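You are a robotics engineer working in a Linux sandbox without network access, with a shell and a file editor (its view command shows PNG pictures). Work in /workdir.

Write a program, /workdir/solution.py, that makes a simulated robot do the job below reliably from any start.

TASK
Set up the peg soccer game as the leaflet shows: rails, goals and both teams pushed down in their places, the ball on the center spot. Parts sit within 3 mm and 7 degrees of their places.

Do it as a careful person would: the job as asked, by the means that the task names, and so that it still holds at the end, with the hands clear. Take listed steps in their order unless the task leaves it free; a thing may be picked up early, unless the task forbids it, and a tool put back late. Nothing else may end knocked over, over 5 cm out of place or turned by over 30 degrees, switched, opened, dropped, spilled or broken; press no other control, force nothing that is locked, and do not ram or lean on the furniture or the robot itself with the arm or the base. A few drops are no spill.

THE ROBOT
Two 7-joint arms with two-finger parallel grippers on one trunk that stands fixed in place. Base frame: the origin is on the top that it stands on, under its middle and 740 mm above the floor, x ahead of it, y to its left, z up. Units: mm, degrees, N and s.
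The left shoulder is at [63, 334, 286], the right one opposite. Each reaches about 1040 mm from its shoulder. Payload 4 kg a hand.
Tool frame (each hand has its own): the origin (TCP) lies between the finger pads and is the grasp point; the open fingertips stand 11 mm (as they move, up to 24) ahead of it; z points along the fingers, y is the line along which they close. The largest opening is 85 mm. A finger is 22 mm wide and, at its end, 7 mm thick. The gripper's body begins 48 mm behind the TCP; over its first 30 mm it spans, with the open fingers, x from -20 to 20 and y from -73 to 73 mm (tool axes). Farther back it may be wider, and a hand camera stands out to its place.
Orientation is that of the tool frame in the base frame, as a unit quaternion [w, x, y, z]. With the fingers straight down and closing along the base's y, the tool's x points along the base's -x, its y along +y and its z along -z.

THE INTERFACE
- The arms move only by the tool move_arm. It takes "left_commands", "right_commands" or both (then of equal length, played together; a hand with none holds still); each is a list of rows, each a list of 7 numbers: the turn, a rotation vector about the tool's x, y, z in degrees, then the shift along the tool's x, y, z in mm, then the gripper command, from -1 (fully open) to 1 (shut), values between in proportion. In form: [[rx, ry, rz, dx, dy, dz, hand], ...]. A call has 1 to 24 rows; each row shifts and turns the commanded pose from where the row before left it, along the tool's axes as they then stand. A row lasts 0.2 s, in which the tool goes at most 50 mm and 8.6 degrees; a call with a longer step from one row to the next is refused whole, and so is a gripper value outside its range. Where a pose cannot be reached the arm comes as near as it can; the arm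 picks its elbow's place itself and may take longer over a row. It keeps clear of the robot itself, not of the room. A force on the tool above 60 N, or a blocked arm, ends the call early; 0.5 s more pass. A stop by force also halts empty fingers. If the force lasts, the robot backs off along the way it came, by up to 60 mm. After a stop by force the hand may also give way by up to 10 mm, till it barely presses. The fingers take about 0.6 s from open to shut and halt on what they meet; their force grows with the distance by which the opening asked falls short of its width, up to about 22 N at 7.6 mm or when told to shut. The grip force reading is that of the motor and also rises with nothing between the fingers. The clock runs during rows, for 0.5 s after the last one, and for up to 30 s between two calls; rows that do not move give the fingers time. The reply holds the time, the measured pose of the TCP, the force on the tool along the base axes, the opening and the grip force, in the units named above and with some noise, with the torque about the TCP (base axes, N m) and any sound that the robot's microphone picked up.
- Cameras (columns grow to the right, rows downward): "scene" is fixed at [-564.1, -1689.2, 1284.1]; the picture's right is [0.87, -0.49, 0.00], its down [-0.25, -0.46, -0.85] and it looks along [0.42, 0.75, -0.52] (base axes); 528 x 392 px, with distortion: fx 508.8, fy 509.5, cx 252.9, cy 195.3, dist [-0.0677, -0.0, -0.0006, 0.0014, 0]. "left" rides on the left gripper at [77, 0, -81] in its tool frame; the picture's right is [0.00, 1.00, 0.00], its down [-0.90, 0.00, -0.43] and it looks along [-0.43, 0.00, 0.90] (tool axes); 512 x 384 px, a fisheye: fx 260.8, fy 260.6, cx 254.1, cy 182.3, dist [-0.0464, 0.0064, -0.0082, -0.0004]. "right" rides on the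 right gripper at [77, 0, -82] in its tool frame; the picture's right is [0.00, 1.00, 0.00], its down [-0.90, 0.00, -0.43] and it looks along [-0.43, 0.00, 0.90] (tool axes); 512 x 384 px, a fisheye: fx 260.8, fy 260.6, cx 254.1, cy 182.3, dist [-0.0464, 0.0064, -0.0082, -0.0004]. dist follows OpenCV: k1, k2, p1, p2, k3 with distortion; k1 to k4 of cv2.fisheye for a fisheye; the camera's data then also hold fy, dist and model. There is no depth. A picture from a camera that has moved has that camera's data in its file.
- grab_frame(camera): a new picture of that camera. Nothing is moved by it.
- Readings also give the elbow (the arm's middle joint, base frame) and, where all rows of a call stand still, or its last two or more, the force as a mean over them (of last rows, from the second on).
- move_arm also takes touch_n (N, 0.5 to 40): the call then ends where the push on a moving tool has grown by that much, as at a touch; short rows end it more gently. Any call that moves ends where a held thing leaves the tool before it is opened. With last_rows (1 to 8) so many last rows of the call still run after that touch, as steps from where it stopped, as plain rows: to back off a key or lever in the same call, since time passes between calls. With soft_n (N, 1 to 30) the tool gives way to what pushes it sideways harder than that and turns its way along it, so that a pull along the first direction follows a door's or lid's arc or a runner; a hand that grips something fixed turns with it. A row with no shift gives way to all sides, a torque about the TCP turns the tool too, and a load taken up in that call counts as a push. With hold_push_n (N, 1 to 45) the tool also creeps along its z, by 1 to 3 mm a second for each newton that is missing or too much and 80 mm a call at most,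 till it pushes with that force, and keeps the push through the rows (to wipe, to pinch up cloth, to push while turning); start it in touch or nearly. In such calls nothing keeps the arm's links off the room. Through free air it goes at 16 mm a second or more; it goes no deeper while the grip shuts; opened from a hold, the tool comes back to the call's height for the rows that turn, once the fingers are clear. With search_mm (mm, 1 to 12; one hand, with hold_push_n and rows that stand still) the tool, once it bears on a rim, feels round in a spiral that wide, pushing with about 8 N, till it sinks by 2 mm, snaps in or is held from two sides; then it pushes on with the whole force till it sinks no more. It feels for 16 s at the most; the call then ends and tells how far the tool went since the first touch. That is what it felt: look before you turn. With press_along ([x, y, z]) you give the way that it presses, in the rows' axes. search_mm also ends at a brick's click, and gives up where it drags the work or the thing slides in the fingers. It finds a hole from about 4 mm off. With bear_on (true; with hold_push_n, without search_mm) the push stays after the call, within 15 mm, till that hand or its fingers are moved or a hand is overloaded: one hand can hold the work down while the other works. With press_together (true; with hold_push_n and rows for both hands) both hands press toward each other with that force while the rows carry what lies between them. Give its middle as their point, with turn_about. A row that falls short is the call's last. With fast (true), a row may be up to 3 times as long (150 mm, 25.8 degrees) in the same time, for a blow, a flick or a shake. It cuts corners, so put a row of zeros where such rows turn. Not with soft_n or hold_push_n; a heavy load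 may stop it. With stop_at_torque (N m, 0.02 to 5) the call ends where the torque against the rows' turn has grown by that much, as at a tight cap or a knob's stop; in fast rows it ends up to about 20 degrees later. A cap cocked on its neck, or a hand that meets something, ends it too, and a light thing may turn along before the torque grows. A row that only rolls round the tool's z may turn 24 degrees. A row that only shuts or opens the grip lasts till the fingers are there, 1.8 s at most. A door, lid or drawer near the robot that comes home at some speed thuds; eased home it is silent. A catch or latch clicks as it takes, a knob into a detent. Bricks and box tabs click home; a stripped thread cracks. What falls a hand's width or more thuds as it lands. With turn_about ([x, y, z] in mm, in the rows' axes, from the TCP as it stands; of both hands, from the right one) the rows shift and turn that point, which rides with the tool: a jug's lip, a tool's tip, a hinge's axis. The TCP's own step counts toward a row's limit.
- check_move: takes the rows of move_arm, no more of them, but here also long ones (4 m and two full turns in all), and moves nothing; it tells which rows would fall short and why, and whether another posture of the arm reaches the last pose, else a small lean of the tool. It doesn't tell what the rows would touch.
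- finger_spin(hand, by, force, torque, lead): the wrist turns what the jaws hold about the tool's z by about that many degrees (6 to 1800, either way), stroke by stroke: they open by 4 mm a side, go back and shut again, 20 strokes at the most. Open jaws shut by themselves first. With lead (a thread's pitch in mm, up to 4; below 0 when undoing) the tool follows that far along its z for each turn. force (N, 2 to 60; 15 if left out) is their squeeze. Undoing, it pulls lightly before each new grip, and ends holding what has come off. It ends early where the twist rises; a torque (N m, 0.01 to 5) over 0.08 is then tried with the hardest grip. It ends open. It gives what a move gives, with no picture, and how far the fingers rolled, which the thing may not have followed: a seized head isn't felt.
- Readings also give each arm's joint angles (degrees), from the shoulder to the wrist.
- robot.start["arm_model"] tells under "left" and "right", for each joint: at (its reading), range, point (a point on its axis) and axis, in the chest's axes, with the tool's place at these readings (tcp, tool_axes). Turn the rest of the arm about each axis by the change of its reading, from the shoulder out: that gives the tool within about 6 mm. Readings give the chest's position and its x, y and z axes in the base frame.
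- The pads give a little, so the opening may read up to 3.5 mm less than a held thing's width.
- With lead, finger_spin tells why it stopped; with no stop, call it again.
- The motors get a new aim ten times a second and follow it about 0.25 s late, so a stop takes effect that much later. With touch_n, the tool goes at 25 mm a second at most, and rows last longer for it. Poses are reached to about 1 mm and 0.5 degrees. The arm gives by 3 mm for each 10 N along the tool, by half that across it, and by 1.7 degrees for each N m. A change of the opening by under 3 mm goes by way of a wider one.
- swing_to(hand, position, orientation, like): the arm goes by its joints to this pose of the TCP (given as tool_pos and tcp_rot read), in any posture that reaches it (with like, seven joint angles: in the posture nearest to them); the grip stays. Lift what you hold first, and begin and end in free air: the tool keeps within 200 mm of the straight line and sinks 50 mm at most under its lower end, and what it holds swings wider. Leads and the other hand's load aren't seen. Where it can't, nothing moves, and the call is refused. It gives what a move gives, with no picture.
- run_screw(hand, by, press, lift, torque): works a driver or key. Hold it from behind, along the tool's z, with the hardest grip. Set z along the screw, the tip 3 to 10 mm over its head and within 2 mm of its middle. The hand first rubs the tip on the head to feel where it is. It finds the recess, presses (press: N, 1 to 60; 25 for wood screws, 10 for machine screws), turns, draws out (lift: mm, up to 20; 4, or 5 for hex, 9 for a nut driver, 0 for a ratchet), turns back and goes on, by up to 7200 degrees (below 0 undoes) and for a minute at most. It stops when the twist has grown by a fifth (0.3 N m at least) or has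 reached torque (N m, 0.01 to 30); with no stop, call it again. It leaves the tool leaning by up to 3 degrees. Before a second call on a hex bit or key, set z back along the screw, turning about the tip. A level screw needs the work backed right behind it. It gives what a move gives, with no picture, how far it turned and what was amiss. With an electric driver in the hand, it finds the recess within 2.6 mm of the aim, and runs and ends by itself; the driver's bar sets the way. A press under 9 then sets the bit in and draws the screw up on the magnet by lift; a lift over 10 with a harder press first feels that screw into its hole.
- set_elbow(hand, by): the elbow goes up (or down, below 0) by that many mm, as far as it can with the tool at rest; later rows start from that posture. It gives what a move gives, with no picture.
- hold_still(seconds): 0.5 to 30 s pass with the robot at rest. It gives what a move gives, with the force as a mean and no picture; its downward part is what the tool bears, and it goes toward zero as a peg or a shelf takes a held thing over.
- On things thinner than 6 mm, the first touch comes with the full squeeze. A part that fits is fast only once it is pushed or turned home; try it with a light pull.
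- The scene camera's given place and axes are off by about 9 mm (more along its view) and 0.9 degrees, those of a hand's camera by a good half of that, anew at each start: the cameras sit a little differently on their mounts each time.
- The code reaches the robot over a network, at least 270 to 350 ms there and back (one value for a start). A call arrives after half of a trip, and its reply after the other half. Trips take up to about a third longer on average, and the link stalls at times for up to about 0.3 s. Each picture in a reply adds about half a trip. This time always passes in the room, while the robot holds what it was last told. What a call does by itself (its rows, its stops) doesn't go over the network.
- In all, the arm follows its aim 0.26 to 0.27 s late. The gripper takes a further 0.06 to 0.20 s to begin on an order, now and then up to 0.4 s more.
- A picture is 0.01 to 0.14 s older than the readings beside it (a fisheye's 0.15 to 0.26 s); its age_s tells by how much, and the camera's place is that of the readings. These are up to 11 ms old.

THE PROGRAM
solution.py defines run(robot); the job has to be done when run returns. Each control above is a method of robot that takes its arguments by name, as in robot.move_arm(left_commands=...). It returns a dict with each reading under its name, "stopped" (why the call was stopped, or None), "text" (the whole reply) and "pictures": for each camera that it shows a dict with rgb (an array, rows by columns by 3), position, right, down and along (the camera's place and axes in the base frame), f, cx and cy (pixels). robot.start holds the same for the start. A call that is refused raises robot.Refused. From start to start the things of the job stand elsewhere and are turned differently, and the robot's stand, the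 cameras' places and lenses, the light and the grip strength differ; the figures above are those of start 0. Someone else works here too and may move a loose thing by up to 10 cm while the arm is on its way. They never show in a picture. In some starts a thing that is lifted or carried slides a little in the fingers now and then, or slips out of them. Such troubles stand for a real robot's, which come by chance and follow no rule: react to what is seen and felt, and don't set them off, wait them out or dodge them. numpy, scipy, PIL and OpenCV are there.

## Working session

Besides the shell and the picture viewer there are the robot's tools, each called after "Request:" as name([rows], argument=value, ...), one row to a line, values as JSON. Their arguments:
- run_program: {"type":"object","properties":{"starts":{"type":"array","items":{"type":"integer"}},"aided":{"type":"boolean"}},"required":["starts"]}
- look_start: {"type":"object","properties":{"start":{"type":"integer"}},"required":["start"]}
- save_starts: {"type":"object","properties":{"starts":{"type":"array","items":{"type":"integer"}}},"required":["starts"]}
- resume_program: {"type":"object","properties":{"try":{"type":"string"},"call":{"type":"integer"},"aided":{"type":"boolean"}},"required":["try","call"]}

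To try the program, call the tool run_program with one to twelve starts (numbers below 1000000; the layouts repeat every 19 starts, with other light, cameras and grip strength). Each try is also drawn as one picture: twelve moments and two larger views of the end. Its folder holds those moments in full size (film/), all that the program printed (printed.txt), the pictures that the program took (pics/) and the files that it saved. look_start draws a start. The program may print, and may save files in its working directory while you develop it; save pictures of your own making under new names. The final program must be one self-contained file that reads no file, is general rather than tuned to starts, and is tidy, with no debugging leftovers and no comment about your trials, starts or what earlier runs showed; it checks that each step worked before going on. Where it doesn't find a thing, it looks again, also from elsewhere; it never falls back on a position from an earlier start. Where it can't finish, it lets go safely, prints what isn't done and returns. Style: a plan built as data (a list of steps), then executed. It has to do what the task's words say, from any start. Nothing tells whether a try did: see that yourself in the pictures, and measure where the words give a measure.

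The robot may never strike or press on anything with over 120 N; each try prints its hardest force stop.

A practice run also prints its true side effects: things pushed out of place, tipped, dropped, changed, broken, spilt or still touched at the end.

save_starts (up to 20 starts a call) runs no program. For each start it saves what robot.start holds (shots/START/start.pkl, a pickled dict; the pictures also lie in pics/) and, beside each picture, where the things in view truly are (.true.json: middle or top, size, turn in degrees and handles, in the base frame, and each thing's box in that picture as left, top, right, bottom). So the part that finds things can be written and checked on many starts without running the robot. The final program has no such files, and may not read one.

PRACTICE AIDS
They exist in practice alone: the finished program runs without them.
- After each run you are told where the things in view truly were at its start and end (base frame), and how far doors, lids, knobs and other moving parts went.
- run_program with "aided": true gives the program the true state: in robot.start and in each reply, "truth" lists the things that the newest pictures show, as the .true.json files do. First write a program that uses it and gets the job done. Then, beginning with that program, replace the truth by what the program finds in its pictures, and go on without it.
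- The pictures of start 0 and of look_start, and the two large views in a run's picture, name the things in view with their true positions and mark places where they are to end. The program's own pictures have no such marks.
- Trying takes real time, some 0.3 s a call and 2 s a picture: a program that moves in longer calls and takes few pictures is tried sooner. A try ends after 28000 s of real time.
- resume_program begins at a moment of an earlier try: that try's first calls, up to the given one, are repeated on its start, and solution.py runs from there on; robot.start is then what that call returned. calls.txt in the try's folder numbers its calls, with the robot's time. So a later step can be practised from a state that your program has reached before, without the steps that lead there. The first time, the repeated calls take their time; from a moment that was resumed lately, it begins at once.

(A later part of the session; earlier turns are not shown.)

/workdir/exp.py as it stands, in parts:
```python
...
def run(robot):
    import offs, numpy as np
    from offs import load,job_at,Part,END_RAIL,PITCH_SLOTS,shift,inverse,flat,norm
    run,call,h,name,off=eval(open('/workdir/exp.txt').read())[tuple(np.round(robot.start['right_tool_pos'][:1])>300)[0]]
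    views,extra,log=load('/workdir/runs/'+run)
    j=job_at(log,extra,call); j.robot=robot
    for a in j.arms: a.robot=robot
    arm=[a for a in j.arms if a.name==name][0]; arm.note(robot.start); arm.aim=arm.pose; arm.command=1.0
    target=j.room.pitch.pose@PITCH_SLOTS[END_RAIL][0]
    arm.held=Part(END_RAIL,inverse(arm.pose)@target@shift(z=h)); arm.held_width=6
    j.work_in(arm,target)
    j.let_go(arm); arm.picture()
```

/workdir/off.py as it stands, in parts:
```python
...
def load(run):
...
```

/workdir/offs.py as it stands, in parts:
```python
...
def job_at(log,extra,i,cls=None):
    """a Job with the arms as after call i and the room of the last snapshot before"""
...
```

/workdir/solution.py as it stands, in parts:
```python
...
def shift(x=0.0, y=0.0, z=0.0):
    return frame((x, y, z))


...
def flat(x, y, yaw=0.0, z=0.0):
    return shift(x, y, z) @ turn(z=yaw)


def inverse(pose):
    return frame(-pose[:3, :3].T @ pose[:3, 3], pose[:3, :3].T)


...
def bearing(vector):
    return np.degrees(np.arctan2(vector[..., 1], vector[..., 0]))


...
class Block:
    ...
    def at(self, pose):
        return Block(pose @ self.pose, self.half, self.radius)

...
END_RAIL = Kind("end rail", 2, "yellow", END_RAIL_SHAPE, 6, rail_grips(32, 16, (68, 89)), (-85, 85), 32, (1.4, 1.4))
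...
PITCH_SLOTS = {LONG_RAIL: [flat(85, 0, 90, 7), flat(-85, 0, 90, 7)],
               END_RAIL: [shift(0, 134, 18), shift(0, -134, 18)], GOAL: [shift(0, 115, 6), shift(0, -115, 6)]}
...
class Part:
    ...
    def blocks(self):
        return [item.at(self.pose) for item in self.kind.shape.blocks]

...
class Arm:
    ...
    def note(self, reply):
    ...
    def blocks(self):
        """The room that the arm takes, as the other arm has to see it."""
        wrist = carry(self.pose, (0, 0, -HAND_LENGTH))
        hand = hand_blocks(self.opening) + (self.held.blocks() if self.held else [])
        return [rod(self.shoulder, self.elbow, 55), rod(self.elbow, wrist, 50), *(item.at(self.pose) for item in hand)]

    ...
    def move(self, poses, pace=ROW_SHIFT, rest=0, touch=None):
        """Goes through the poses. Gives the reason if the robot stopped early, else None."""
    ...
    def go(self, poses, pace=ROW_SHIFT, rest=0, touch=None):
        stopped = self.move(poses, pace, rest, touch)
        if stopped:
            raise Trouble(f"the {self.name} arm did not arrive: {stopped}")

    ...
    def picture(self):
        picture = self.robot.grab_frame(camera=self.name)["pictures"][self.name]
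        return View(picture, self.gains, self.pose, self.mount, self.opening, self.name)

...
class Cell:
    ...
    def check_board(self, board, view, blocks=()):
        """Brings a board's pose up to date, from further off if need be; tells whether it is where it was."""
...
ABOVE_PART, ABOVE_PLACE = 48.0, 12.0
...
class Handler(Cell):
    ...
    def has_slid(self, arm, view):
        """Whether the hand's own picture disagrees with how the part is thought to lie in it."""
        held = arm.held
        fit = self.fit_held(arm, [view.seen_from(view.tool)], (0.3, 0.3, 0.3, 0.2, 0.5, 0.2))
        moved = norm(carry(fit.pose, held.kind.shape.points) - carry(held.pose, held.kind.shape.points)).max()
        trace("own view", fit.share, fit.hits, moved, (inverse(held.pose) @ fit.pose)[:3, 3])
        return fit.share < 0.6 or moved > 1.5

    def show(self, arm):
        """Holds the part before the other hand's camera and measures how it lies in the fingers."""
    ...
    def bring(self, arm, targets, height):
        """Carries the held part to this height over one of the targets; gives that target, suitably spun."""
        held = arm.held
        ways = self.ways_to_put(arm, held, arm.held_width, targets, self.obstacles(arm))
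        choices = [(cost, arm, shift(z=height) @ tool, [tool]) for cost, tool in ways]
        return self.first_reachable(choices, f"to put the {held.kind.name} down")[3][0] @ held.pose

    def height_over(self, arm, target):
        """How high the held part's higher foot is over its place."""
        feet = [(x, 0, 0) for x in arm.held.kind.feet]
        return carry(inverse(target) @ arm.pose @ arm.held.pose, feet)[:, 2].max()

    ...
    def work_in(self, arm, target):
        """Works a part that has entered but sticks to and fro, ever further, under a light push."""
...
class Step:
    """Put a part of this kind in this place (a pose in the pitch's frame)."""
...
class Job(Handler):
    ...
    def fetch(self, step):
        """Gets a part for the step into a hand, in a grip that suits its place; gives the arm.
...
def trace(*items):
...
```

```bash
cd /workdir && cat src/h_plan.py src/z_dbg.py dev.py offs.py tv.sh ed.py
```

```text
# ---------------------------------------------------------------- the plan

@dataclass(eq=False)
class Step:
    """Put a part of this kind in this place (a pose in the pitch's frame)."""
    name: str
    kind: Kind
    place: np.ndarray
    part: Part = None


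def make_plan(line_up):
    """The leaflet's steps, in its order."""
    sides = {LONG_RAIL: ("far side", "near side"), END_RAIL: ("red end", "blue end"), GOAL: ("red end", "blue end")}
    plan = [Step(f"{kind.name} at the {side}", kind, place)
            for kind in sides for side, place in zip(sides[kind], PITCH_SLOTS[kind])]
    plan += [Step(f"{team} player at {hole}", PLAYERS[team], flat(*hole, 0, 7))
             for team in ("red", "blue") for hole in line_up[team]]
    return plan + [Step("ball on the center spot", BALL, flat(0, 0, 0, 17))]


class Job(Handler):
    """Executes a plan."""

    def place_of(self, step):
        """The step's part as it is to end up."""
        return Part(step.kind, self.room.pitch.pose @ step.place, self.room.pitch, placed=True)

    def look_for(self, kind, point):
        """Finds a part that has got away near the point."""
        if kind.round:
            self.find_again(point, 200)
        else:
            self.room.parts = [part for part in self.room.parts if part.kind is not kind or part.board]
            self.find_fallen(kind, point)
        if self.room.lacks(kind):
            self.find_anywhere(kind)

    def take(self, part, choices):
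        """Picks the part up and gives the arm, or None if no hand gets there."""
        try:
            return self.pick(part, choices) if choices else None
        except NoWay:
            return None
        except Moved:
            if part.board is None:
                self.look_for(part.kind, part.middle)
            raise

    def move_aside(self, part):
        """Stands a player or the ball on a free spot, or else lays it there so that it can be stood up next."""
        spots = self.room.free_spots()
        arm = self.take(part, self.grasps(part, spots))
        if not arm and not part.upright and not part.set_aside and self.grasps(part):
            lying = [spot @ shift(z=9) @ turn(z=yaw) @ turn(y=90) @ shift(z=-25)
                     for spot in spots[:3] for yaw in range(0, 360, 45)]
            spots = [pose for pose in lying if self.grasps(Part(part.kind, pose), spots[3:6], FALLEN_COST)]
            arm = spots and self.take(part, self.grasps(part, spots))
        if arm:
            self.set_down(arm, spots)
        return bool(arm)

    def small_parts_near(self, parts, within):
        """The loose players and balls that are so near to these parts, nearest first."""
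        beads = np.vstack([part.beads() for part in parts])
        near = {part: gaps([np.eye(4)], beads, part.blocks(), within)[0]
                for part in self.room.parts if part.kind.round and not part.placed}
        return sorted((part for part in near if near[part] < within), key=near.get)

    def candidates(self, goal):
        """The parts that may go to this place; any that have gone astray come before all others."""
        if not self.room.loose(goal.kind):
            self.find_anywhere(goal.kind)
        parts = sorted(self.room.loose(goal.kind), key=lambda part: norm(part.middle - goal.middle))
        if not parts:
            raise Trouble(f"no {goal.kind.name} is to be found")
        if goal.kind.round:
            return [part for part in parts if self.room.pitch.block().distance(part.middle) < 18] or parts
        return [part for part in parts if part.board is None] or parts

    def clear_round(self, parts, goal):
        """Moves a player or the ball that is near to the parts or their place; tells whether there was any."""
        near = self.small_parts_near([*parts, goal], 70 if goal.kind.round or parts[0].upright else 25)
        return any(self.move_aside(part) for part in near if not (part.set_aside and part.upright))

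    def slide_clear(self, parts):
        """Slides one of the parts out of a tight spot; tells whether that could be done."""
        for part in parts:
            there = (part.kind is BALL or not part.upright) and self.drag(part)
            if there:
                self.look_for(part.kind, there.middle)
                return True
        return False

    def regrip(self, arm, goal):
        """Passes a rail or a goal from hand to hand until its grip suits its place; gives the arm."""
        for _ in range(4):
            if self.ways_to_put(arm, arm.held, arm.held_width, [goal.pose], self.room.blocks()):
                return arm
            arm = self.hand_over(arm, goal.pose)
        raise Trouble(f"the {goal.kind.name} cannot be turned upright")

    def fetch(self, step):
        """Gets a part for the step into a hand, in a grip that suits its place; gives the arm.

        Gives None if a part has come to stand in that place by itself."""
        for _ in range(10):
            goal = self.place_of(step)
            for arm in self.arms:
                if arm.held and arm.held.kind.round:
                    self.set_down(arm, self.room.free_spots())
            standing = [part for part in self.room.loose(step.kind) if part.stands_at(goal.pose)]
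            if standing:
                self.room.parts.remove(standing[0])
                return None
            if any(self.move_aside(part) for part in self.small_parts_near([goal], 6)):
                continue
            for arm in self.arms:
                if arm.held:
                    return self.regrip(arm, goal)
            parts = self.candidates(goal)
            for part in parts:
                arm = self.take(part, self.grasps(part, [goal.pose], FALLEN_COST))
                if arm:
                    return arm
            if self.clear_round(parts, goal):
                continue
            arm = not step.kind.round and self.take(parts[0], self.grasps(parts[0]))
            if arm:
                return self.regrip(arm, goal)
            if not self.slide_clear(parts):
                self.look_for(step.kind, parts[0].middle)
                break
        raise Trouble(f"no {step.kind.name} can be taken to its place")

    def put(self, arm, step):
        """Puts the held part in its place and lets go; tells whether it was felt to go all the way down."""
        try:
            self.seat(arm, step.place)
        except Lost:
            raise
        except Trouble as trouble:
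            if isinstance(trouble, NoWay) and not step.kind.round:
                self.hand_over(arm, self.place_of(step).pose)
            else:
                self.park(arm)
                self.find_again(self.place_of(step).middle)
            raise
        home = self.height_over(arm, self.place_of(step).pose) < 1.5 or step.kind is BALL
        self.let_go(arm)
        return home

    def shows(self, views, part):
        """Whether the views show the part where it is thought to be."""
        match = part.kind.shape.matcher(self.room.blocks([part]))
        fit = refine(match, views, part.pose, (sliding, (2, 2, 1)), (4, 2.5))
        off = norm(fit.pose[:3, 3] - part.pose[:3, 3])
        trace("in place", part.kind.name, len(views), fit.share, fit.hits, off)
        return fit.share > 0.3 and off < 2.5

    def confirm(self, step, views):
        """Checks that the step's part is in its place, looking again in case of doubt; else the step is open again."""
        part = step.part
        if not self.shows(views, part):
            views = self.look_round(part.middle, 170 + 0.3 * part.kind.shape.size[0], 3, 15)
            self.room.update_board(self.room.pitch, views)
            if not self.shows(views, part):
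                self.room.parts.remove(part)
                step.part = None
                self.look_for(part.kind, part.middle)
                raise Trouble(f"the {step.name} is not in its place")

    def do(self, step):
        try:
            arm = self.fetch(step)
            home = arm and self.put(arm, step)
        except Lost as lost:
            self.look_for(lost.kind, lost.point)
            raise
        step.part = self.place_of(step)
        self.room.parts.append(step.part)
        if not home and step.kind is not BALL:
            with suppress(NoWay):
                any(self.press(step.part, force) for force in (8, 16))
        view = arm.picture() if home else self.look(step.part.middle, 200)
        self.room.update_board(self.room.pitch, [view])
        self.confirm(step, [view])

    def review(self, plan):
        """Looks at the whole game from all sides, and opens the steps again whose parts are out of place."""
        views = self.look_round(carry(self.room.pitch.pose, (0, 0, 30)), 250, 4, 10)
        self.room.update_board(self.room.pitch, views)
        for step in plan:
            with suppress(Trouble):
                self.confirm(step, views)

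    def execute(self, plan):
        for _ in range(3):
            for step in plan:
                if step.part is None:
                    trace("=== step", step.name)
                    persist(self.do, step, tries=8)
            self.review(plan)
            if all(step.part for step in plan):
                return
        raise Trouble("parts do not stay in their places")

    def withdraw(self):
        """Puts back what the hands still hold, and takes them clear."""
        for arm in sorted(self.arms, key=lambda arm: arm is not self.active):
            with suppress(Trouble):
                if arm.held:
                    self.put_back(arm)
            with suppress(Trouble):
                self.park(arm)


def run(robot):
    job, plan = Job(robot), []
    try:
        plan = make_plan(job.survey())
        job.execute(plan)
        print("The game is set up.")
    except Trouble as trouble:
        print(f"Stopped: {trouble}.")
        print("Not done:", ", ".join(step.name for step in plan if step.part is None) if plan else "everything")
    finally:
        job.withdraw()


import time as _time
TRACE = {"file": None, "robot": None, "t0": _time.process_time()}
def trace(*items):
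    np.set_printoptions(precision=2, suppress=True, linewidth=200)
    def fmt(x):
        if isinstance(x, (float, np.floating)): return f"{x:.2f}"
        if isinstance(x, tuple): return "(" + " ".join(fmt(y) for y in x) + ")"
        return str(x)
    r = TRACE["robot"]
    head = f"[{r.calls} t{r.t:.0f} c{_time.process_time() - TRACE['t0']:.0f}]" if r else ""
    print(head, *map(fmt, items), file=TRACE["file"], flush=True)
import pickle,time,sys,os,traceback,zlib
import numpy as np
import cv2
def slim(r):
    r={k:v for k,v in r.items() if k not in ('scene','left','right')}
    if r.get('pictures'): r['pictures']={c:{**p,'rgb':cv2.imencode('.png',p['rgb'])[1]} for c,p in r['pictures'].items()}
    return r
class Wrap:
    """Logs every call for offline study; can open the fingers during a carry, to practise recovery."""
    def __init__(s,robot,cfg):
        s._r=robot; s.start=robot.start; s.Refused=robot.Refused; s.log=[('start',{},robot.start)]; s.truth=robot.start.get('truth'); s.t=0; s.calls=0
        s.cfg=cfg; s.rng=np.random.default_rng(zlib.crc32(robot.start['pictures']['scene']['rgb'].tobytes())+cfg.get('seed',0)); s.cur=None; s.due=None; s.drops=0; s.jobs=[]
    def inject(s,kw):
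        for arm in s.jobs[0].arms:
            rows=kw.get(arm.name+'_commands')
            if not rows or not arm.held or arm.origin is None: continue
            if arm.origin is not s.cur:
                s.cur=arm.origin; s.due=None; name=arm.held.kind.name.split()[-1]
                if s.drops<s.cfg.get('most',3) and s.rng.random()<s.cfg.get(name,0):
                    s.due=int(s.rng.integers(2,12) if s.rng.random()<0.3 else s.rng.integers(12,90 if name=='rail' else 42))
            if s.due is None or 'touch_n' in kw: continue
            if s.due>=len(rows): s.due-=len(rows); continue
            k=min(s.due,11); s.due=None; s.drops+=1
            c=1-2*min(arm.held_width+22,85)/85; Z=[0.0]*6
            more=(rows[k:k+5]+[Z+[1.0]]*5)[:5]
            tip=[[8.0*s.rng.choice([-1,1])]+Z[:5]+[1.0]]*3 if arm.aim[2,3]>95 and s.rng.random()<s.cfg.get('tip',0) else []
            if tip: more=[Z+[1.0]]*5
            kw[arm.name+'_commands']=rows[:k]+tip+[r[:6]+[c if i<3 else 1.0] for i,r in enumerate(more)]+[Z+[1.0]]*4
            s.core.trace('INJECT drop',arm.held.kind.name,'row',k,'of',len(rows),'tipped'*bool(tip))
    def __getattr__(s,name):
        f=getattr(s._r,name)
        def g(**kw):
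            if name=='move_arm' and s.cfg: s.inject(kw)
            r=f(**kw); s.log.append((name,kw,slim(r))); s.calls=len(s.log)-1; s.t=r.get('t',s.t)
            if r.get('truth'): s.truth=r['truth']
            if r.get('stopped') and "row's line" not in r['stopped']: s.core.trace('STOP',r['stopped'][:150])
            if 'sound' in r['text'] or 'microphone' in r['text']: s.core.trace('SOUND',[l for l in r['text'].split('\n') if 'sound' in l or 'microphone' in l])
            return r
        return g
    def dump(s,**extra):
        for _,_,r in s.log:
            for c in ('scene','left','right'):
                if c in r and isinstance(r[c],dict) and 'rgb' in r[c]: del r[c]
        pickle.dump((s.log,extra),open('log.pkl','wb'))
def main(robot,core):
    cfg=eval(open('/workdir/inject.txt').read())
    w=Wrap(robot,cfg); w.core=core; core.TRACE['robot']=w; core.TRACE['file']=open('trace.txt','w')
    jobs=w.jobs; J=core.Job; snaps=[]
    class Job(J):
        def __init__(s,r): J.__init__(s,r); jobs.append(s)
        def execute(s,plan): return J.execute(s,[plan[k] for k in cfg['steps']] if 'steps' in cfg else plan)
        def snap(s,*what):
            r=s.room; snaps.append((w.calls,what,[b.pose for b in (r.pitch,r.rack,r.stand)],r.leaflet,[(p.kind.name,p.pose,p.board and p.board.name,p.placed,p.set_aside) for p in r.parts]))
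        def look_for(s,kind,point):
            s.snap('look_for',kind.name,point); core.trace('look for',kind.name,point); J.look_for(s,kind,point)
        def candidates(s,goal):
            s.snap('candidates',goal.kind.name,goal.pose); return J.candidates(s,goal)
    core.Job=Job
    try: core.run(w)
    except Exception: traceback.print_exc(file=core.TRACE['file']); print('CRASH',traceback.format_exc()[-400:])
    finally:
        core.TRACE['file'].flush(); j=jobs[0]
        w.dump(mounts={a.name:a.mount for a in j.arms},pitch=j.room.pitch.pose,snaps=snaps)
"""rebuild the room of a logged run at a snapshot"""
from off import *
KINDS={k.name:k for k in (LONG_RAIL,END_RAIL,GOAL,BALL,*PLAYERS.values())}
def room_of(snap,room=None):
    calls,what,boards,leaflet,parts=snap
    room=room or Room([np.array([63,334.]),np.array([63,-334.])]); B={b.name:b for b in (room.pitch,room.rack,room.stand)}
    for b,p in zip(B.values(),boards): b.pose=p
    room.leaflet=leaflet; room.parts=[Part(KINDS[n],p,B.get(b),pl,sa) for n,p,b,pl,sa in parts]
    return room
class Dummy:
    class Refused(Exception): pass
    def __init__(s,start): s.start=start
    def check_move(s,**k): s.checks=getattr(s,'checks',0)+1; return {'text':'ok'}
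def job_at(log,extra,i,cls=None):
    """a Job with the arms as after call i and the room of the last snapshot before"""
    j=(cls or Job)(Dummy(log[0][2]))
    room_of([s for s in extra['snaps'] if s[0]<=i][-1],j.room)
    for a in j.arms:
        for n,kw,r in log[:i+1]:
            if a.name+'_tool_pos' in r and n!='grab_frame': a.note(r)
        a.aim=a.pose; a.mount=extra['mounts'][a.name]
    return j
#!/bin/bash
# tv.sh run from to
awk -v a=$2 -v b=$3 '{n=substr($1,2)+0} n>=a&&n<=b' runs/$1/trace.txt | grep -v "board\|found\|calib\|leaflet" | sed 's/ c[0-9]*\]/]/; s/  */ /g' | cut -c1-${4:-150}
def sub(p,a,b):
    p='/workdir/src/'+p if '/' not in p else p
    s=open(p).read(); assert s.count(a)==1,(p,s.count(a),a); open(p,'w').write(s.replace(a,b))
def between(p,a,b,new):
    """replace from the start of a up to the start of b"""
    p='/workdir/src/'+p
    s=open(p).read(); i=s.index(a); j=s.index(b,i) if b else len(s); open(p,'w').write(s[:i]+new+s[j:])
```

```bash
cd /workdir && cat off.py && sed -i "s/\[tuple(np.round(robot.start\['right_tool_pos'\]\[:1\])>300)\[0\]\]/[robot.start['left_tool_pos'][2]<75.3]/" exp.py && cp exp.py solution.py && cat solution.py && ./tv.sh 016_start1 220 240 && ./tv.sh 016_start13 160 180
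```

```text
"""offline helpers: load the views of a logged run"""
import pickle,glob,re,cv2,numpy as np,importlib,core
from core import *
np.set_printoptions(precision=2,suppress=True,linewidth=200)
def load(run):
    log,extra=pickle.load(open(run+'/log.pkl','rb'))
    start=log[0][2]; gains={h:white_balance(start['pictures'][h]['rgb']) for h in ('left','right')}
    last={}; views=[]; truths=[]
    for i,(n,kw,r) in enumerate(log):
        for h in gains:
            if h+'_tool_pos' in r: last[h]=r
        if n=='grab_frame':
            for p in r['pictures'].values():
                if p['rgb'].ndim<3: p['rgb']=cv2.imdecode(p['rgb'],1)
            h=kw['camera']; q=last[h]; w,x,y,z=q[h+'_tcp_rot']
            pose=frame(q[h+'_tool_pos'],Rotation.from_quat([x,y,z,w]).as_matrix())
            v=View(r["pictures"][h],gains[h],pose,extra["mounts"][h],q[h+"_gripper_width"],h); v.hand=h; v.index=i; v.truth=r.get('truth'); v.raw=r['pictures'][h]['rgb']
            views.append(v)
    return views,extra,log
def truth_of(start):
    out={}
    import json
    for f in glob.glob(f'shots/{start%19}/pics/*.true.json'):
        for t in json.load(open(f))['things']: out[(t['name'],tuple(t['centre']))]=t
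    return list(out.values())
def ortho(view,pose,xs,ys,z,step=0.5):
    X,Y=np.meshgrid(np.arange(*xs,step),np.arange(*ys,step)[::-1])
    P=carry(pose,np.stack([X,Y,np.full(X.shape,z)],-1)); uv=view.project(P).astype(np.float32)
    return cv2.remap(view.rgb,uv[...,0],uv[...,1],cv2.INTER_CUBIC).clip(0,255).astype(np.uint8)
def save(p,im): cv2.imwrite(p,np.ascontiguousarray(im[...,::-1]))
def draw(v,shape,pose,blocks=(),held=False,reach=2.5,im=None,scale=1):
    im=v.raw.copy() if im is None else im
    if im.shape[1]==512 and scale!=1: im=cv2.resize(im,None,fx=scale,fy=scale,interpolation=cv2.INTER_CUBIC)
    pts=shape.outline(carry(inverse(pose),v.eye),max(2.0,shape.size.max()/50)/norm(v.eye-pose[:3,3]))[0]
    for p in v.project(carry(pose,pts)): cv2.circle(im,tuple(map(int,(p+.5)*scale)),1,(255,0,255),-1)
    m=shape.matcher(blocks,held)(v,pose,reach)
    for p,e in zip(m.pixels,m.misses(pose)): cv2.circle(im,tuple(map(int,(p+.5)*scale)),1,(0,255,0) if abs(e)<1 else (255,255,0),-1)
    return im
def at(views,i): return min(views,key=lambda v:abs(v.index-i))
def true_pose(t):
    """pose of a player/ball from a truth entry (upright only)"""
    return t
def tool_at(log,i,h):
    for n,kw,r in log[i::-1]:
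        if h+'_tool_pos' in r:
            w,x,y,z=r[h+'_tcp_rot']; return frame(r[h+'_tool_pos'],Rotation.from_quat([x,y,z,w]).as_matrix())
def crop(im,c,s=100,k=3):
    im=np.pad(im,((s*k,s*k),(s*k,s*k),(0,0))); x,y=(np.array(c)*k).astype(int)+s*k
    return im[y-s*k//2:y+s*k//2,x-s*k//2:x+s*k//2]
import sys; sys.path.insert(0,'/workdir')
def run(robot):
    import offs, numpy as np
    from offs import load,job_at,Part,END_RAIL,PITCH_SLOTS,shift,inverse,flat,norm
    run,call,h,name,off=eval(open('/workdir/exp.txt').read())[robot.start['left_tool_pos'][2]<75.3]
    views,extra,log=load('/workdir/runs/'+run)
    j=job_at(log,extra,call); j.robot=robot
    for a in j.arms: a.robot=robot
    arm=[a for a in j.arms if a.name==name][0]; arm.note(robot.start); arm.aim=arm.pose; arm.command=1.0
    target=j.room.pitch.pose@PITCH_SLOTS[END_RAIL][0]
    arm.held=Part(END_RAIL,inverse(arm.pose)@target@shift(z=h)); arm.held_width=6
    j.work_in(arm,target)
    j.let_go(arm); arm.picture()
[220 t515] own view 0.96 68 1.24 [ 0.23 -0.12 0.21]
[222 t520] touch 31.32 [ 0.51 -0.42] 0.11 [-0. -0.3 1.8] [-0.01 0.12 0.01]
[225 t524] touch 31.22 [-0.29 -0.12] -0.01 [ 0.3 -0.2 0.9] [ 0.02 0.11 -0. ]
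[229 t532] touch 16.16 [0.12 0.88] -0.00 [-0.1 0. -0.7] [-0. -0.02 -0.01]
[230 t534] push 16.16 [-0.39 1.3 1.2 ] [-0. -0.01 -0.01]
[231 t536] push 16.16 [-0.2 0.3 0.8] [ 0.01 -0.02 -0.06]
[239 t549] finger on left [ 1.12 -0.07 15.2 ] [-0.8 0.5 1.7]
[239 t549] pressed 15.20
[160 t347] shown 0.81 333 [ 0.43 0.98 -4.88] [ 1.28 -0.09 0.24]
[166 t357] own view 0.95 74 0.46 [ 0.06 -0.13 0.12]
[169 t365] touch 14.60 [-0.63 -0.26] 0.11 [-0.6 -0.09 -0.7 ] [-0.01 0.04 -0.02]
[170 t367] push 14.70 [-0.3 0.3 1.3] [-0.03 0.1 0. ]
[171 t369] push 14.25 [ 0.1 -0. 0.9] [ 0.03 0.14 -0.01]
[179 t383] finger on left [ 0.65 -0.35 8.8 ] [0.6 0.9 1.5]
[179 t383] pressed 8.78
```

```bash
cd /workdir && grep "=== step" runs/016_start1/trace.txt runs/016_start13/trace.txt
```

```text
runs/016_start1/trace.txt:[65 t138 c61] === step long rail at the far side
runs/016_start1/trace.txt:[96 t227 c64] === step long rail at the near side
runs/016_start1/trace.txt:[126 t284 c68] === step end rail at the red end
runs/016_start1/trace.txt:[249 t564 c131] === step end rail at the blue end
runs/016_start1/trace.txt:[282 t626 c135] === step goal at the red end
runs/016_start1/trace.txt:[371 t824 c178] === step goal at the blue end
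runs/016_start13/trace.txt:[65 t134 c56] === step long rail at the far side
runs/016_start13/trace.txt:[101 t235 c60] === step long rail at the near side
runs/016_start13/trace.txt:[141 t312 c65] === step end rail at the red end
runs/016_start13/trace.txt:[189 t400 c71] === step end rail at the blue end
runs/016_start13/trace.txt:[222 t462 c74] === step goal at the red end
runs/016_start13/trace.txt:[242 t498 c76] === step goal at the blue end
```

Request:
resume_program(try="016_start1", call=231)

```text
start 1: the program crashed; ended at 556 s after 6 calls; force stops 0; side effects: soccer pitch is still touched; picture: runs/017_start1/film.png
truly, at the start (base frame, mm): long rail middle [350.0, 255.0, 27.0], turned 6.0 degrees; end rail middle [357.0, 187.0, 20.0], turned 6.0 degrees; white goal middle [290.0, -259.0, 40.0], turned -90.0 degrees; red peg player middle [333.0, -384.0, 27.0], turned -58.0 degrees; red peg player middle [231.0, -335.0, 27.0], turned 134.0 degrees; red peg player middle [381.0, -339.0, 27.0], turned -152.0 degrees; red peg player middle [574.0, -299.0, 27.0], turned -32.0 degrees; long rail middle [347.0, 289.0, 27.0], turned 6.0 degrees; end rail middle [354.0, 221.0, 20.0], turned 6.0 degrees; white goal middle [290.0, -211.0, 40.0], turned -90.0 degrees; blue peg player middle [443.0, -321.0, 9.0], turned 1.0 degrees; blue peg player middle [153.0, -170.0, 27.0], turned -131.0 degrees; blue peg player middle [288.0, -355.0, 27.0], turned -114.0 degrees; blue peg player middle [159.0, -49.0, 27.0], turned -5.0 degrees; white wooden ball middle [221.0, -133.0, 10.0], turned 140.0 degrees; peg soccer leaflet middle [629.0, -5.0, 133.0], turned -90.0 degrees
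truly, at the end (base frame, mm): long rail middle [450.0, -5.0, 28.0], turned -90.0 degrees; end rail middle [442.0, 11.0, 52.0], turned -16.0 degrees; white goal middle [290.0, -259.0, 40.0], turned -90.0 degrees; red peg player middle [333.0, -384.0, 27.0], turned -58.0 degrees; red peg player middle [231.0, -335.0, 27.0], turned 134.0 degrees; red peg player middle [381.0, -339.0, 27.0], turned -152.0 degrees; red peg player middle [574.0, -299.0, 27.0], turned -32.0 degrees; long rail middle [280.0, -5.0, 28.0], turned -90.0 degrees; end rail middle [353.0, 222.0, 20.0], turned 6.0 degrees; white goal middle [290.0, -211.0, 40.0], turned -90.0 degrees; blue peg player middle [443.0, -321.0, 9.0], turned 1.0 degrees; blue peg player middle [153.0, -170.0, 27.0], turned -131.0 degrees; blue peg player middle [288.0, -355.0, 27.0], turned -114.0 degrees; blue peg player middle [159.0, -49.0, 27.0], turned -5.0 degrees; white wooden ball middle [221.0, -133.0, 10.0], turned 140.0 degrees; rail stand middle [351.0, 239.0, 8.0], turned -84.0 degrees
   worked 16.24 [-1.7   0.61  7.  ] [ 0.02  0.11 16.07]
   worked 16.60 [-1.5   0.21  5.7 ] [ 0.15  0.04 16.09]
   worked 16.42 [-0.8  0.1  5.5] [ 0.55 -0.04 16.07]
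   worked 16.69 [-1.11 -1.29  9.9 ] [ 0.45 -0.04 16.18]
Traceback (most recent call last):
  File "solution.py", line 13, in run
    j.let_go(arm); arm.picture()
    ~~~~~~~~^^^^^
  File "/workdir/core.py", line 2016, in let_go
    arm.go([shift(z=(arm.force[2] - 2) / 4) @ arm.aim], 1.5)
    ~~~~~~^^^^^^^^^^^^^^^^^^^^^^^^^^^^^^^^^^^^^^^^^^^^^^^^^^
  File "/workdir/core.py", line 1200, in go
    stopped = self.move(poses, pace, rest, touch)
  File "/workdir/core.py", line 1167, in move
    raise Lost(kind, earlier)
core.Lost: the end rail slipped out of the fingers
```

```bash
cd /workdir && ls runs/017_start1 runs/017_start1/film && cat runs/017_start1/calls.txt | tail -8 | cut -c1-600
```

```text
runs/017_start1:
calls.txt
film
film.png
printed.txt
solution.py

runs/017_start1/film:
00_0s.png
01_24s.png
02_51s.png
03_68s.png
04_95s.png
05_128s.png
06_194s.png
07_243s.png
08_301s.png
09_354s.png
10_451s.png
11_556s.png
230 528.1 s move_arm
231 529.9 s move_arm
232 537.3 s move_arm
233 541.9 s move_arm
234 547.2 s move_arm
235 552.4 s move_arm
236 553.6 s move_arm
237 555.7 s move_arm
```

View /workdir/runs/017_start1/film.png

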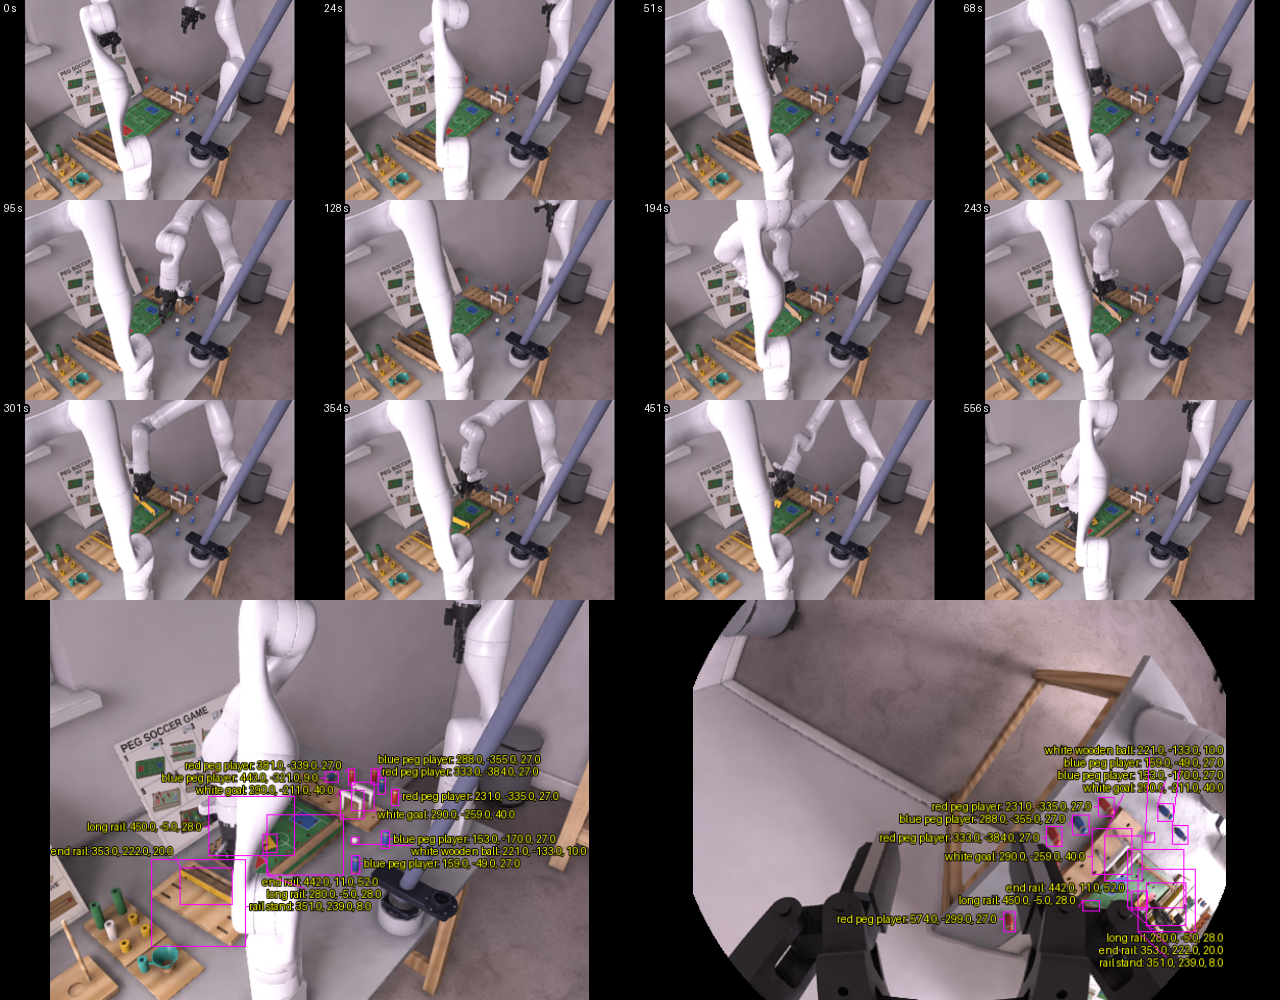

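```bash
cd /workdir && ./tv.sh 016_start13 60 190; ./tv.sh 016_start1 126 222
```

```text
[65 t134] === step long rail at the far side
[70 t179] pick long rail left [377.19 295.72 51.49] (-0.75 [-0. 0.]) 0.00 6
[75 t188] closed 6.50 [0.06 0.23 0.12] [ 0.27 0.02 -0.21]
[85 t205] shown 0.85 281 [ 0.1 0.84 -0.61] [ 0.53 -0.14 0.33]
[91 t218] own view 0.98 41 0.43 [ 0.04 -0.19 0.03]
[93 t222] touch 10.43 [-0.55 -0.72] -0.13 [ 0.3 -0.3 1.3] [-0.03 0.05 0.01]
[96 t228] touch -0.52 [-0.1 0.61] -0.21 [-0.29 1.1 0.2 ] [-0.01 -0.01 -0.06]
[97 t230] push -0.70 [-0.08 1.4 1.7 ] [ 0.03 0.12 -0.07]
[101 t235] in place long rail 1 0.87 118 0.14
[101 t235] === step long rail at the near side
[103 t242] pick long rail left [377.65 329.92 51.49] (-0.21 [-0. 0.]) 0.00 6
[108 t250] closed 6.40 [ 0.07 -0.23 0.02] [-0.08 -0.39 -0.11]
[119 t270] shown 0.85 285 [ 0.67 0.87 -6.03] [0.66 0.16 0.45]
[125 t283] own view 0.91 40 0.52 [-0.07 -0.37 -0.04]
[127 t288] touch 5.67 [ 0.78 -0.31] 0.02 [-0.49 0.81 0.1 ] [ 0.05 0.01 -0.02]
[128 t289] push 5.57 [0.61 0.79 0. ] [ 0.04 0.02 -0.07]
[129 t291] push 5.57 [0. 0.2 0.6] [ 0.06 0.03 -0.06]
[137 t307] finger on left [-0.31 0.19 -0.6 ] [0.1 0.6 1.4]
[137 t307] pressed -0.66
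[141 t312] in place long rail 1 0.80 83 0.24
[141 t312] === step end rail at the red end
[144 t320] pick end rail left [378.28 227.71 44.49] (0.45 [-0. -0.]) 0.00 6
[149 t328] closed 6.40 [ 0.01 -0.14 -0.02] [0.52 0.04 0.19]
[160 t347] shown 0.81 333 [ 0.43 0.98 -4.88] [ 1.28 -0.09 0.24]
[166 t357] own view 0.95 74 0.46 [ 0.06 -0.13 0.12]
[169 t365] touch 14.60 [-0.63 -0.26] 0.11 [-0.6 -0.09 -0.7 ] [-0.01 0.04 -0.02]
[170 t367] push 14.70 [-0.3 0.3 1.3] [-0.03 0.1 0. ]
[171 t369] push 14.25 [ 0.1 -0. 0.9] [ 0.03 0.14 -0.01]
[179 t383] finger on left [ 0.65 -0.35 8.8 ] [0.6 0.9 1.5]
[179 t383] pressed 8.78
[185 t395] finger on left [-0.05 -0.35 8.9 ] [ 0. -0.1 1.9]
[185 t395] pressed 8.88
[189 t400] in place end rail 1 0.86 134 1.71
[189 t400] === step end rail at the blue end
[126 t284] in place long rail 1 0.70 118 0.62
[126 t284] === step end rail at the red end
[129 t292] pick end rail right [357.57 187.61 44.49] (5.93 [-0. -0.]) 0.00 6
[134 t300] closed 6.30 [ 0.21 -0.22 0.42] [ 0.37 -1.58 1.09]
[144 t317] shown 0.74 286 [-0.07 -0.43 -2.15] [-0.6 1.86 0.02]
[147 t327] INJECT drop end rail row 3 of 6 tipped
[149 t333] look for end rail [340.13 -4.86 164.72]
[163 t362] fallen end rail [358.95 31.01 53.49] [0.99 0.12 0. ] [-0.12 0.99 0.06] 0.81 356
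[177 t415] fallen end rail [359.31 30.8 53.6 ] [0.99 0.12 0. ] [-0.12 0.99 0.06] 0.79 348
[177 t415] trouble: the end rail slipped out of the fingers
[179 t438] pick end rail right [309.8 23.73 71.01] (6.97 [3.26 0.37]) 9.00 32
[181 t440] refit end rail [361.29 15.45 52.69] [0.04 0.51 0. ] 0.91 102
[184 t445] refit end rail [361.62 15.39 52.69] [ 0.33 -0.06 0. ] 0.94 78
[186 t448] closed 32.40 [-0.26 0.18 0.18] [ 0.79 -0.84 -0.64]
[193 t468] hand over right [390.7 -2.6 130.4] (0.12 [45.03 0.05]) 0.00 6
[196 t470] seen 0.76 168 [-0.6 -0.27 -0.17] [-3.02 0.05 -0.01]
[199 t477] closed 6.50 [ 0. -0.02 -0.02] [-1.32 -0.05 0.52]
[214 t504] shown 0.79 321 [ 0.03 0.29 -0.42] [ 0.26 -0.09 0. ]
[220 t515] own view 0.96 68 1.24 [ 0.23 -0.12 0.21]
[222 t520] touch 31.32 [ 0.51 -0.42] 0.11 [-0. -0.3 1.8] [-0.01 0.12 0.01]
```

Request:
resume_program(try="016_start13", call=171)

```text
start 13: the program ran to its end; ended at 396 s after 9 calls; force stops 0; side effects: none; picture: runs/018_start13/film.png
truly, at the start (base frame, mm): long rail middle [378.0, 295.0, 27.0], turned -1.0 degrees; end rail middle [376.0, 227.0, 20.0], turned -1.0 degrees; white goal middle [290.0, -259.0, 40.0], turned -90.0 degrees; red peg player middle [203.0, -31.0, 27.0], turned -85.0 degrees; red peg player middle [152.0, -274.0, 27.0], turned 28.0 degrees; red peg player middle [545.0, -261.0, 27.0], turned 16.0 degrees; red peg player middle [296.0, -336.0, 27.0], turned -140.0 degrees; long rail middle [378.0, 329.0, 27.0], turned -1.0 degrees; end rail middle [377.0, 261.0, 20.0], turned -1.0 degrees; white goal middle [290.0, -211.0, 40.0], turned -90.0 degrees; blue peg player middle [406.0, -349.0, 27.0], turned 75.0 degrees; blue peg player middle [166.0, 23.0, 27.0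], turned 74.0 degrees; blue peg player middle [91.0, -115.0, 27.0], turned 17.0 degrees; blue peg player middle [229.0, 6.0, 27.0], turned -151.0 degrees; white wooden ball middle [152.0, -207.0, 10.0], turned 59.0 degrees; peg soccer leaflet middle [629.0, -5.0, 133.0], turned -90.0 degrees
truly, at the end (base frame, mm): long rail middle [451.0, -6.0, 29.0], turned 90.0 degrees; end rail middle [365.0, 129.0, 34.0], turned 0.0 degrees; white goal middle [290.0, -259.0, 40.0], turned -90.0 degrees; red peg player middle [203.0, -31.0, 27.0], turned -85.0 degrees; red peg player middle [152.0, -274.0, 27.0], turned 28.0 degrees; red peg player middle [545.0, -261.0, 27.0], turned 16.0 degrees; red peg player middle [296.0, -336.0, 27.0], turned -140.0 degrees; long rail middle [281.0, -6.0, 29.0], turned -90.0 degrees; end rail middle [378.0, 263.0, 20.0], turned 0.0 degrees; white goal middle [290.0, -211.0, 40.0], turned -90.0 degrees; blue peg player middle [406.0, -349.0, 27.0], turned 75.0 degrees; blue peg player middle [166.0, 23.0, 27.0], turned 74.0 degrees; blue peg player middle [91.0, -115.0, 27.0], turned 17.0 degrees; blue peg player middle [229.0, 6.0, 27.0], turned -151.0 degrees; white wooden ball middle [152.0, -207.0, 10.0], turned 59.0 degrees; soccer pitch middle [366.0, -5.0, 9.0], turned -90.0 degrees
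   worked 16.23 [-0.27  4.1   2.9 ] [-0.07 -0.2  16.06]
   worked 16.13 [-1.98  3.51  5.5 ] [ 0.43 -0.1  15.96]
   worked 15.96 [0.03 5.1  7.1 ] [ 0.5  -0.13 15.96]
   worked 15.96 [-0.37  4.5  10.5 ] [ 0.6  -0.26 15.96]
```

```bash
cd /workdir && ls runs/016_start13 runs/018_start13 runs/018_start13/pics && tail -12 runs/018_start13/calls.txt && sed -n 166,174p runs/016_start13/calls.txt && cat summ.py | head -40
```

```text
runs/016_start13:
calls.txt
film
film.png
log.pkl
pics
printed.txt
solution.py
trace.txt

runs/018_start13:
calls.txt
film
film.png
pics
printed.txt
solution.py

runs/018_start13/pics:
216_left.json
216_left.png
169 361.7 s move_arm
170 363.9 s move_arm
171 365.7 s move_arm
172 373.3 s move_arm
173 378.0 s move_arm
174 383.2 s move_arm
175 388.4 s move_arm
176 389.7 s move_arm
177 391.5 s move_arm
178 393.1 s move_arm
179 395.0 s move_arm
180 395.3 s grab_frame
166 357.6 s grab_frame
167 359.5 s move_arm
168 363.4 s move_arm
169 365.0 s move_arm
170 366.7 s move_arm
171 368.8 s move_arm
172 370.3 s move_arm
173 371.9 s move_arm
174 373.8 s move_arm
import json,pickle,glob,sys
for s in range(19):
    d=pickle.load(open(f'shots/{s}/start.pkl','rb'))
    print('== start',s,'L',d['left_tool_pos'],d['left_tcp_rot'],'R',d['right_tool_pos'],d['right_tcp_rot'],'chest',d['chest position'], 'scene',d['pictures']['scene']['position'])
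    seen={}
    for c in ['scene','left','right']:
        for t in json.load(open(f'shots/{s}/pics/000_{c}.true.json'))['things']:
            seen[(t['name'],tuple(t['centre']))]=t
    for k in sorted(seen):
        t=seen[k]; print('   ',t['name'],t['centre'],t['size'],t['yaw'],t['tilt'],t['foot_top_z'], {a:b for a,b in t.items() if a not in ('name','centre','size','yaw','tilt','foot_top_z','box')} or '')
```

View /workdir/runs/016_start13/film.png

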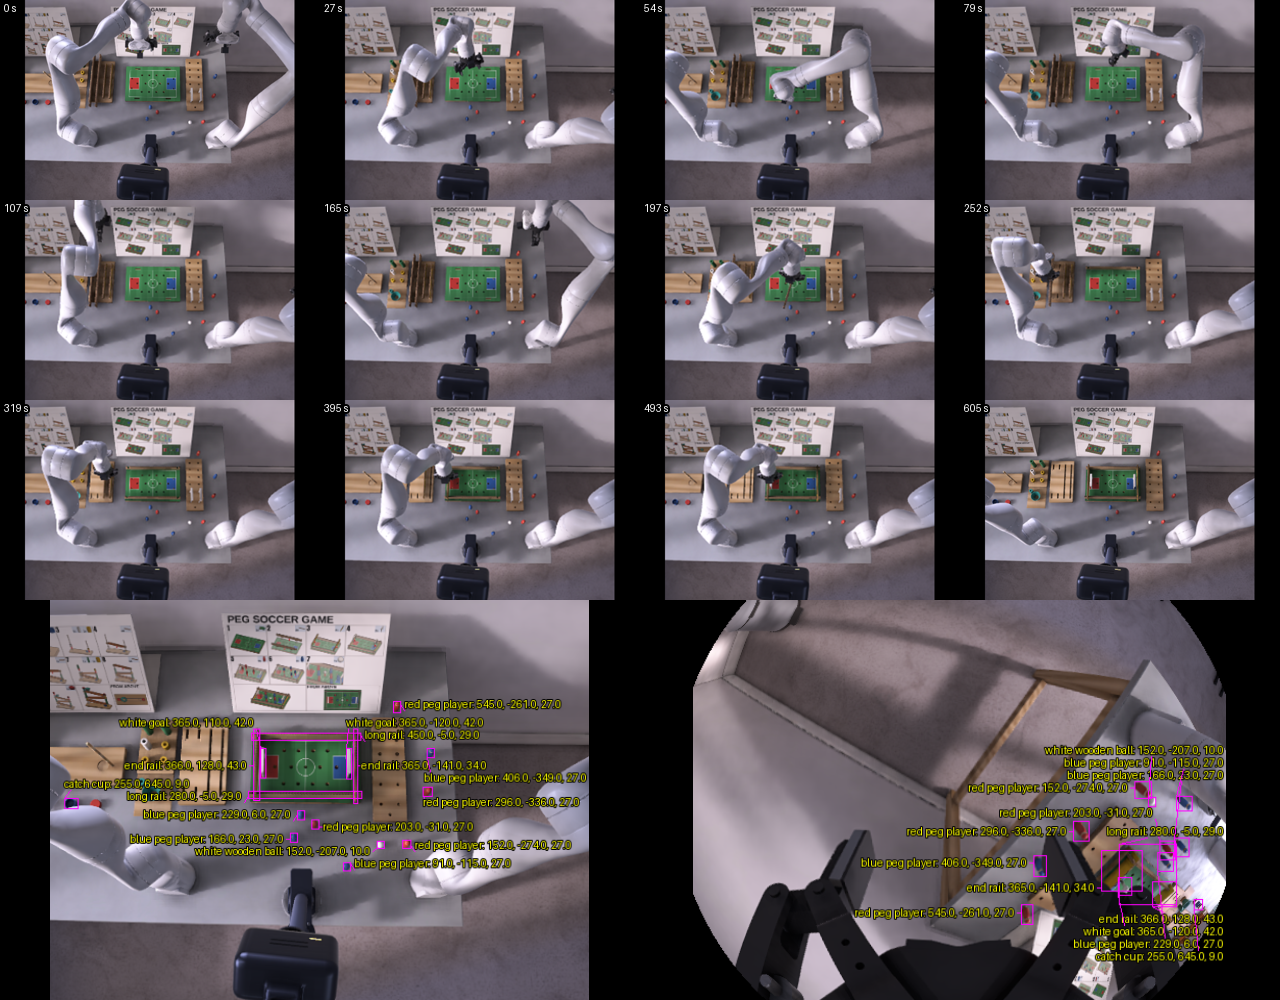

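```bash
cd /workdir && awk '/=== step/{s=$5" "$6} /touch/ && s ~ /end rail/ {print FILENAME, $0}' runs/01[456]_*/trace.txt | awk '{h=$6+0; if (h>3 && h<29) print}' | cut -c1-150
cat > exp.py <<'E'
import sys; sys.path.insert(0,'/workdir')
def run(robot):
    import offs, core, numpy as np
    from offs import load,job_at,Part,END_RAIL,PITCH_SLOTS,shift,inverse,flat,norm,Step,ABOVE_PLACE,bearing,trace
    views,extra,log=load('/workdir/runs/016_start13')
    j=job_at(log,extra,141); j.robot=robot
    for a in j.arms: a.robot=robot; a.note(robot.start); a.aim=a.pose; a.command=1-2*a.opening/85
    j.active=j.arms[0]
    step=Step('e',END_RAIL,PITCH_SLOTS[END_RAIL][0]); pitch=j.room.pitch
    arm=j.fetch(step); j.show(arm)
    for off in eval(open('/workdir/exp.txt').read()):
        spun=inverse(pitch.pose)@j.bring(arm,[pitch.pose@step.place],32+ABOVE_PLACE)
        view=arm.picture(); j.check_board(pitch,view,[i.at(arm.pose) for i in arm.held.blocks()]); j.has_slid(arm,view)
        target=pitch.pose@spun; tool=target@flat(*off)@inverse(arm.held.pose)
        arm.go([shift(z=35)@tool],5,rest=2)
        arm.move([shift(z=34)@tool,shift(z=9)@tool],1.3,touch=4)
        h=j.height_over(arm,target); r=inverse(target)@arm.pose@arm.held.pose
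        trace('OFF',off,'h',h,r[:2,3],bearing(r[:3,0]),arm.force@target[:3,:3],arm.torque@target[:3,:3])
        if 12<h<20: j.work_in(arm,target); h=j.height_over(arm,target)
        for k in range(2):
            arm.go([shift(z=(38-h)/2)@arm.aim],2,rest=3); trace('  up',arm.force)
E
echo "[(2.2,0,0),(0,2.2,0),(-2.5,0,0),(0,-2.5,0),(0,1.1,0.75),(3.2,0,0)]" > exp.txt; cp exp.py solution.py
```

```text
(no output)
```

Request:
resume_program(try="016_start13", call=141)

```text
start 13: the program crashed; ended at 430 s after 295 calls; force stops 0; side effects: end rail1 is still touched; picture: runs/019_start13/film.png
truly, at the start (base frame, mm): long rail middle [378.0, 295.0, 27.0], turned -1.0 degrees; end rail middle [376.0, 227.0, 20.0], turned -1.0 degrees; white goal middle [290.0, -259.0, 40.0], turned -90.0 degrees; red peg player middle [203.0, -31.0, 27.0], turned -85.0 degrees; red peg player middle [152.0, -274.0, 27.0], turned 28.0 degrees; red peg player middle [545.0, -261.0, 27.0], turned 16.0 degrees; red peg player middle [296.0, -336.0, 27.0], turned -140.0 degrees; long rail middle [378.0, 329.0, 27.0], turned -1.0 degrees; end rail middle [377.0, 261.0, 20.0], turned -1.0 degrees; white goal middle [290.0, -211.0, 40.0], turned -90.0 degrees; blue peg player middle [406.0, -349.0, 27.0], turned 75.0 degrees; blue peg player middle [166.0, 23.0, 27.0], turned 74.0 degrees; blue peg player middle [91.0, -115.0, 27.0], turned 17.0 degrees; blue peg player middle [229.0, 6.0, 27.0], turned -151.0 degrees; white wooden ball middle [152.0, -207.0, 10.0], turned 59.0 degrees; peg soccer leaflet middle [629.0, -5.0, 133.0], turned -90.0 degrees
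truly, at the end (base frame, mm): long rail middle [451.0, -5.0, 29.0], turned 90.0 degrees; end rail middle [339.0, -4.0, 137.0], turned -15.0 degrees; white goal middle [290.0, -259.0, 40.0], turned -90.0 degrees; red peg player middle [203.0, -31.0, 27.0], turned -85.0 degrees; red peg player middle [152.0, -274.0, 27.0], turned 28.0 degrees; red peg player middle [545.0, -261.0, 27.0], turned 16.0 degrees; red peg player middle [296.0, -336.0, 27.0], turned -140.0 degrees; long rail middle [281.0, -6.0, 36.0], turned -89.0 degrees; end rail middle [377.0, 263.0, 20.0], turned 1.0 degrees; white goal middle [290.0, -211.0, 40.0], turned -90.0 degrees; blue peg player middle [406.0, -349.0, 27.0], turned 75.0 degrees; blue peg player middle [166.0, 23.0, 27.0], turned 74.0 degrees; blue peg player middle [91.0, -115.0, 27.0], turned 17.0 degrees; blue peg player middle [229.0, 6.0, 27.0], turned -151.0 degrees; white wooden ball middle [152.0, -207.0, 10.0], turned 59.0 degrees; soccer pitch middle [366.0, -5.0, 9.0], turned -90.0 degrees
 pick end rail left [378.28 227.71  44.49] (0.45 [-0. -0.]) 0.00 6
 board rack [377.2 279.8] 0.94 0.97 105
 closed 6.40 [ 0.32 -0.15  0.2 ] [ 0.37 -0.19  0.19]
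 no way right [ 339.95 -107.68  288.52] (-90.00 [35.  0.])
 no way right [ 375.77 -137.66  256.64] (-75.00 [48.3  12.94])
 no way right [ 424.63 -150.65  340.91] (-60.00 [30.31 17.5 ])
 no way right [ 437.81 -101.84  256.64] (-45.00 [35.36 35.36])
 no way right [ 368.88 -111.97  377.92] (-75.00 [19.32  5.18])
 no way right [ 311.01 -111.97  377.92] (-105.00 [19.32 -5.18])
 no way right [239.78 -30.82 288.52] (-165.00 [  9.06 -33.81])
 no way right [259.28  -3.98 231.43] (180.00 [ -0. -50.])
 no way right [419.   -83.03 377.92] (-45.00 [14.14 14.14])
 no way right [239.78  22.86 288.52] (165.00 [ -9.06 -33.81])
 no way right [ 284.2  -212.02  290.26] (-105.00 [ 48.3  -12.94])
 no way right [243.13 -59.88 377.92] (-150.00 [ 10.   -17.32])
Traceback (most recent call last):
  File "solution.py", line 10, in run
    arm=j.fetch(step); j.show(arm)
                       ~~~~~~^^^^^
  File "/workdir/core.py", line 1939, in show
    views.append(self.look(point, distance, np.sign(other.base[1]) * 90, 35, [other]).seen_from(arm.pose))
                 ~~~~~~~~~^^^^^^^^^^^^^^^^^^^^^^^^^^^^^^^^^^^^^^^^^^^^^^^^^^^^^^^^^^^
  File "/workdir/core.py", line 1518, in look
    return self.first_reachable(choices, "to look")[1].picture()
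           ~~~~~~~~~~~~~~~~~~~~^^^^^^^^^^^^^^^^^^^^
  File "/workdir/core.py", line 1496, in first_reachable
    raise NoWay(f"no hand can get there {purpose}")
core.NoWay: no hand can get there to look
```

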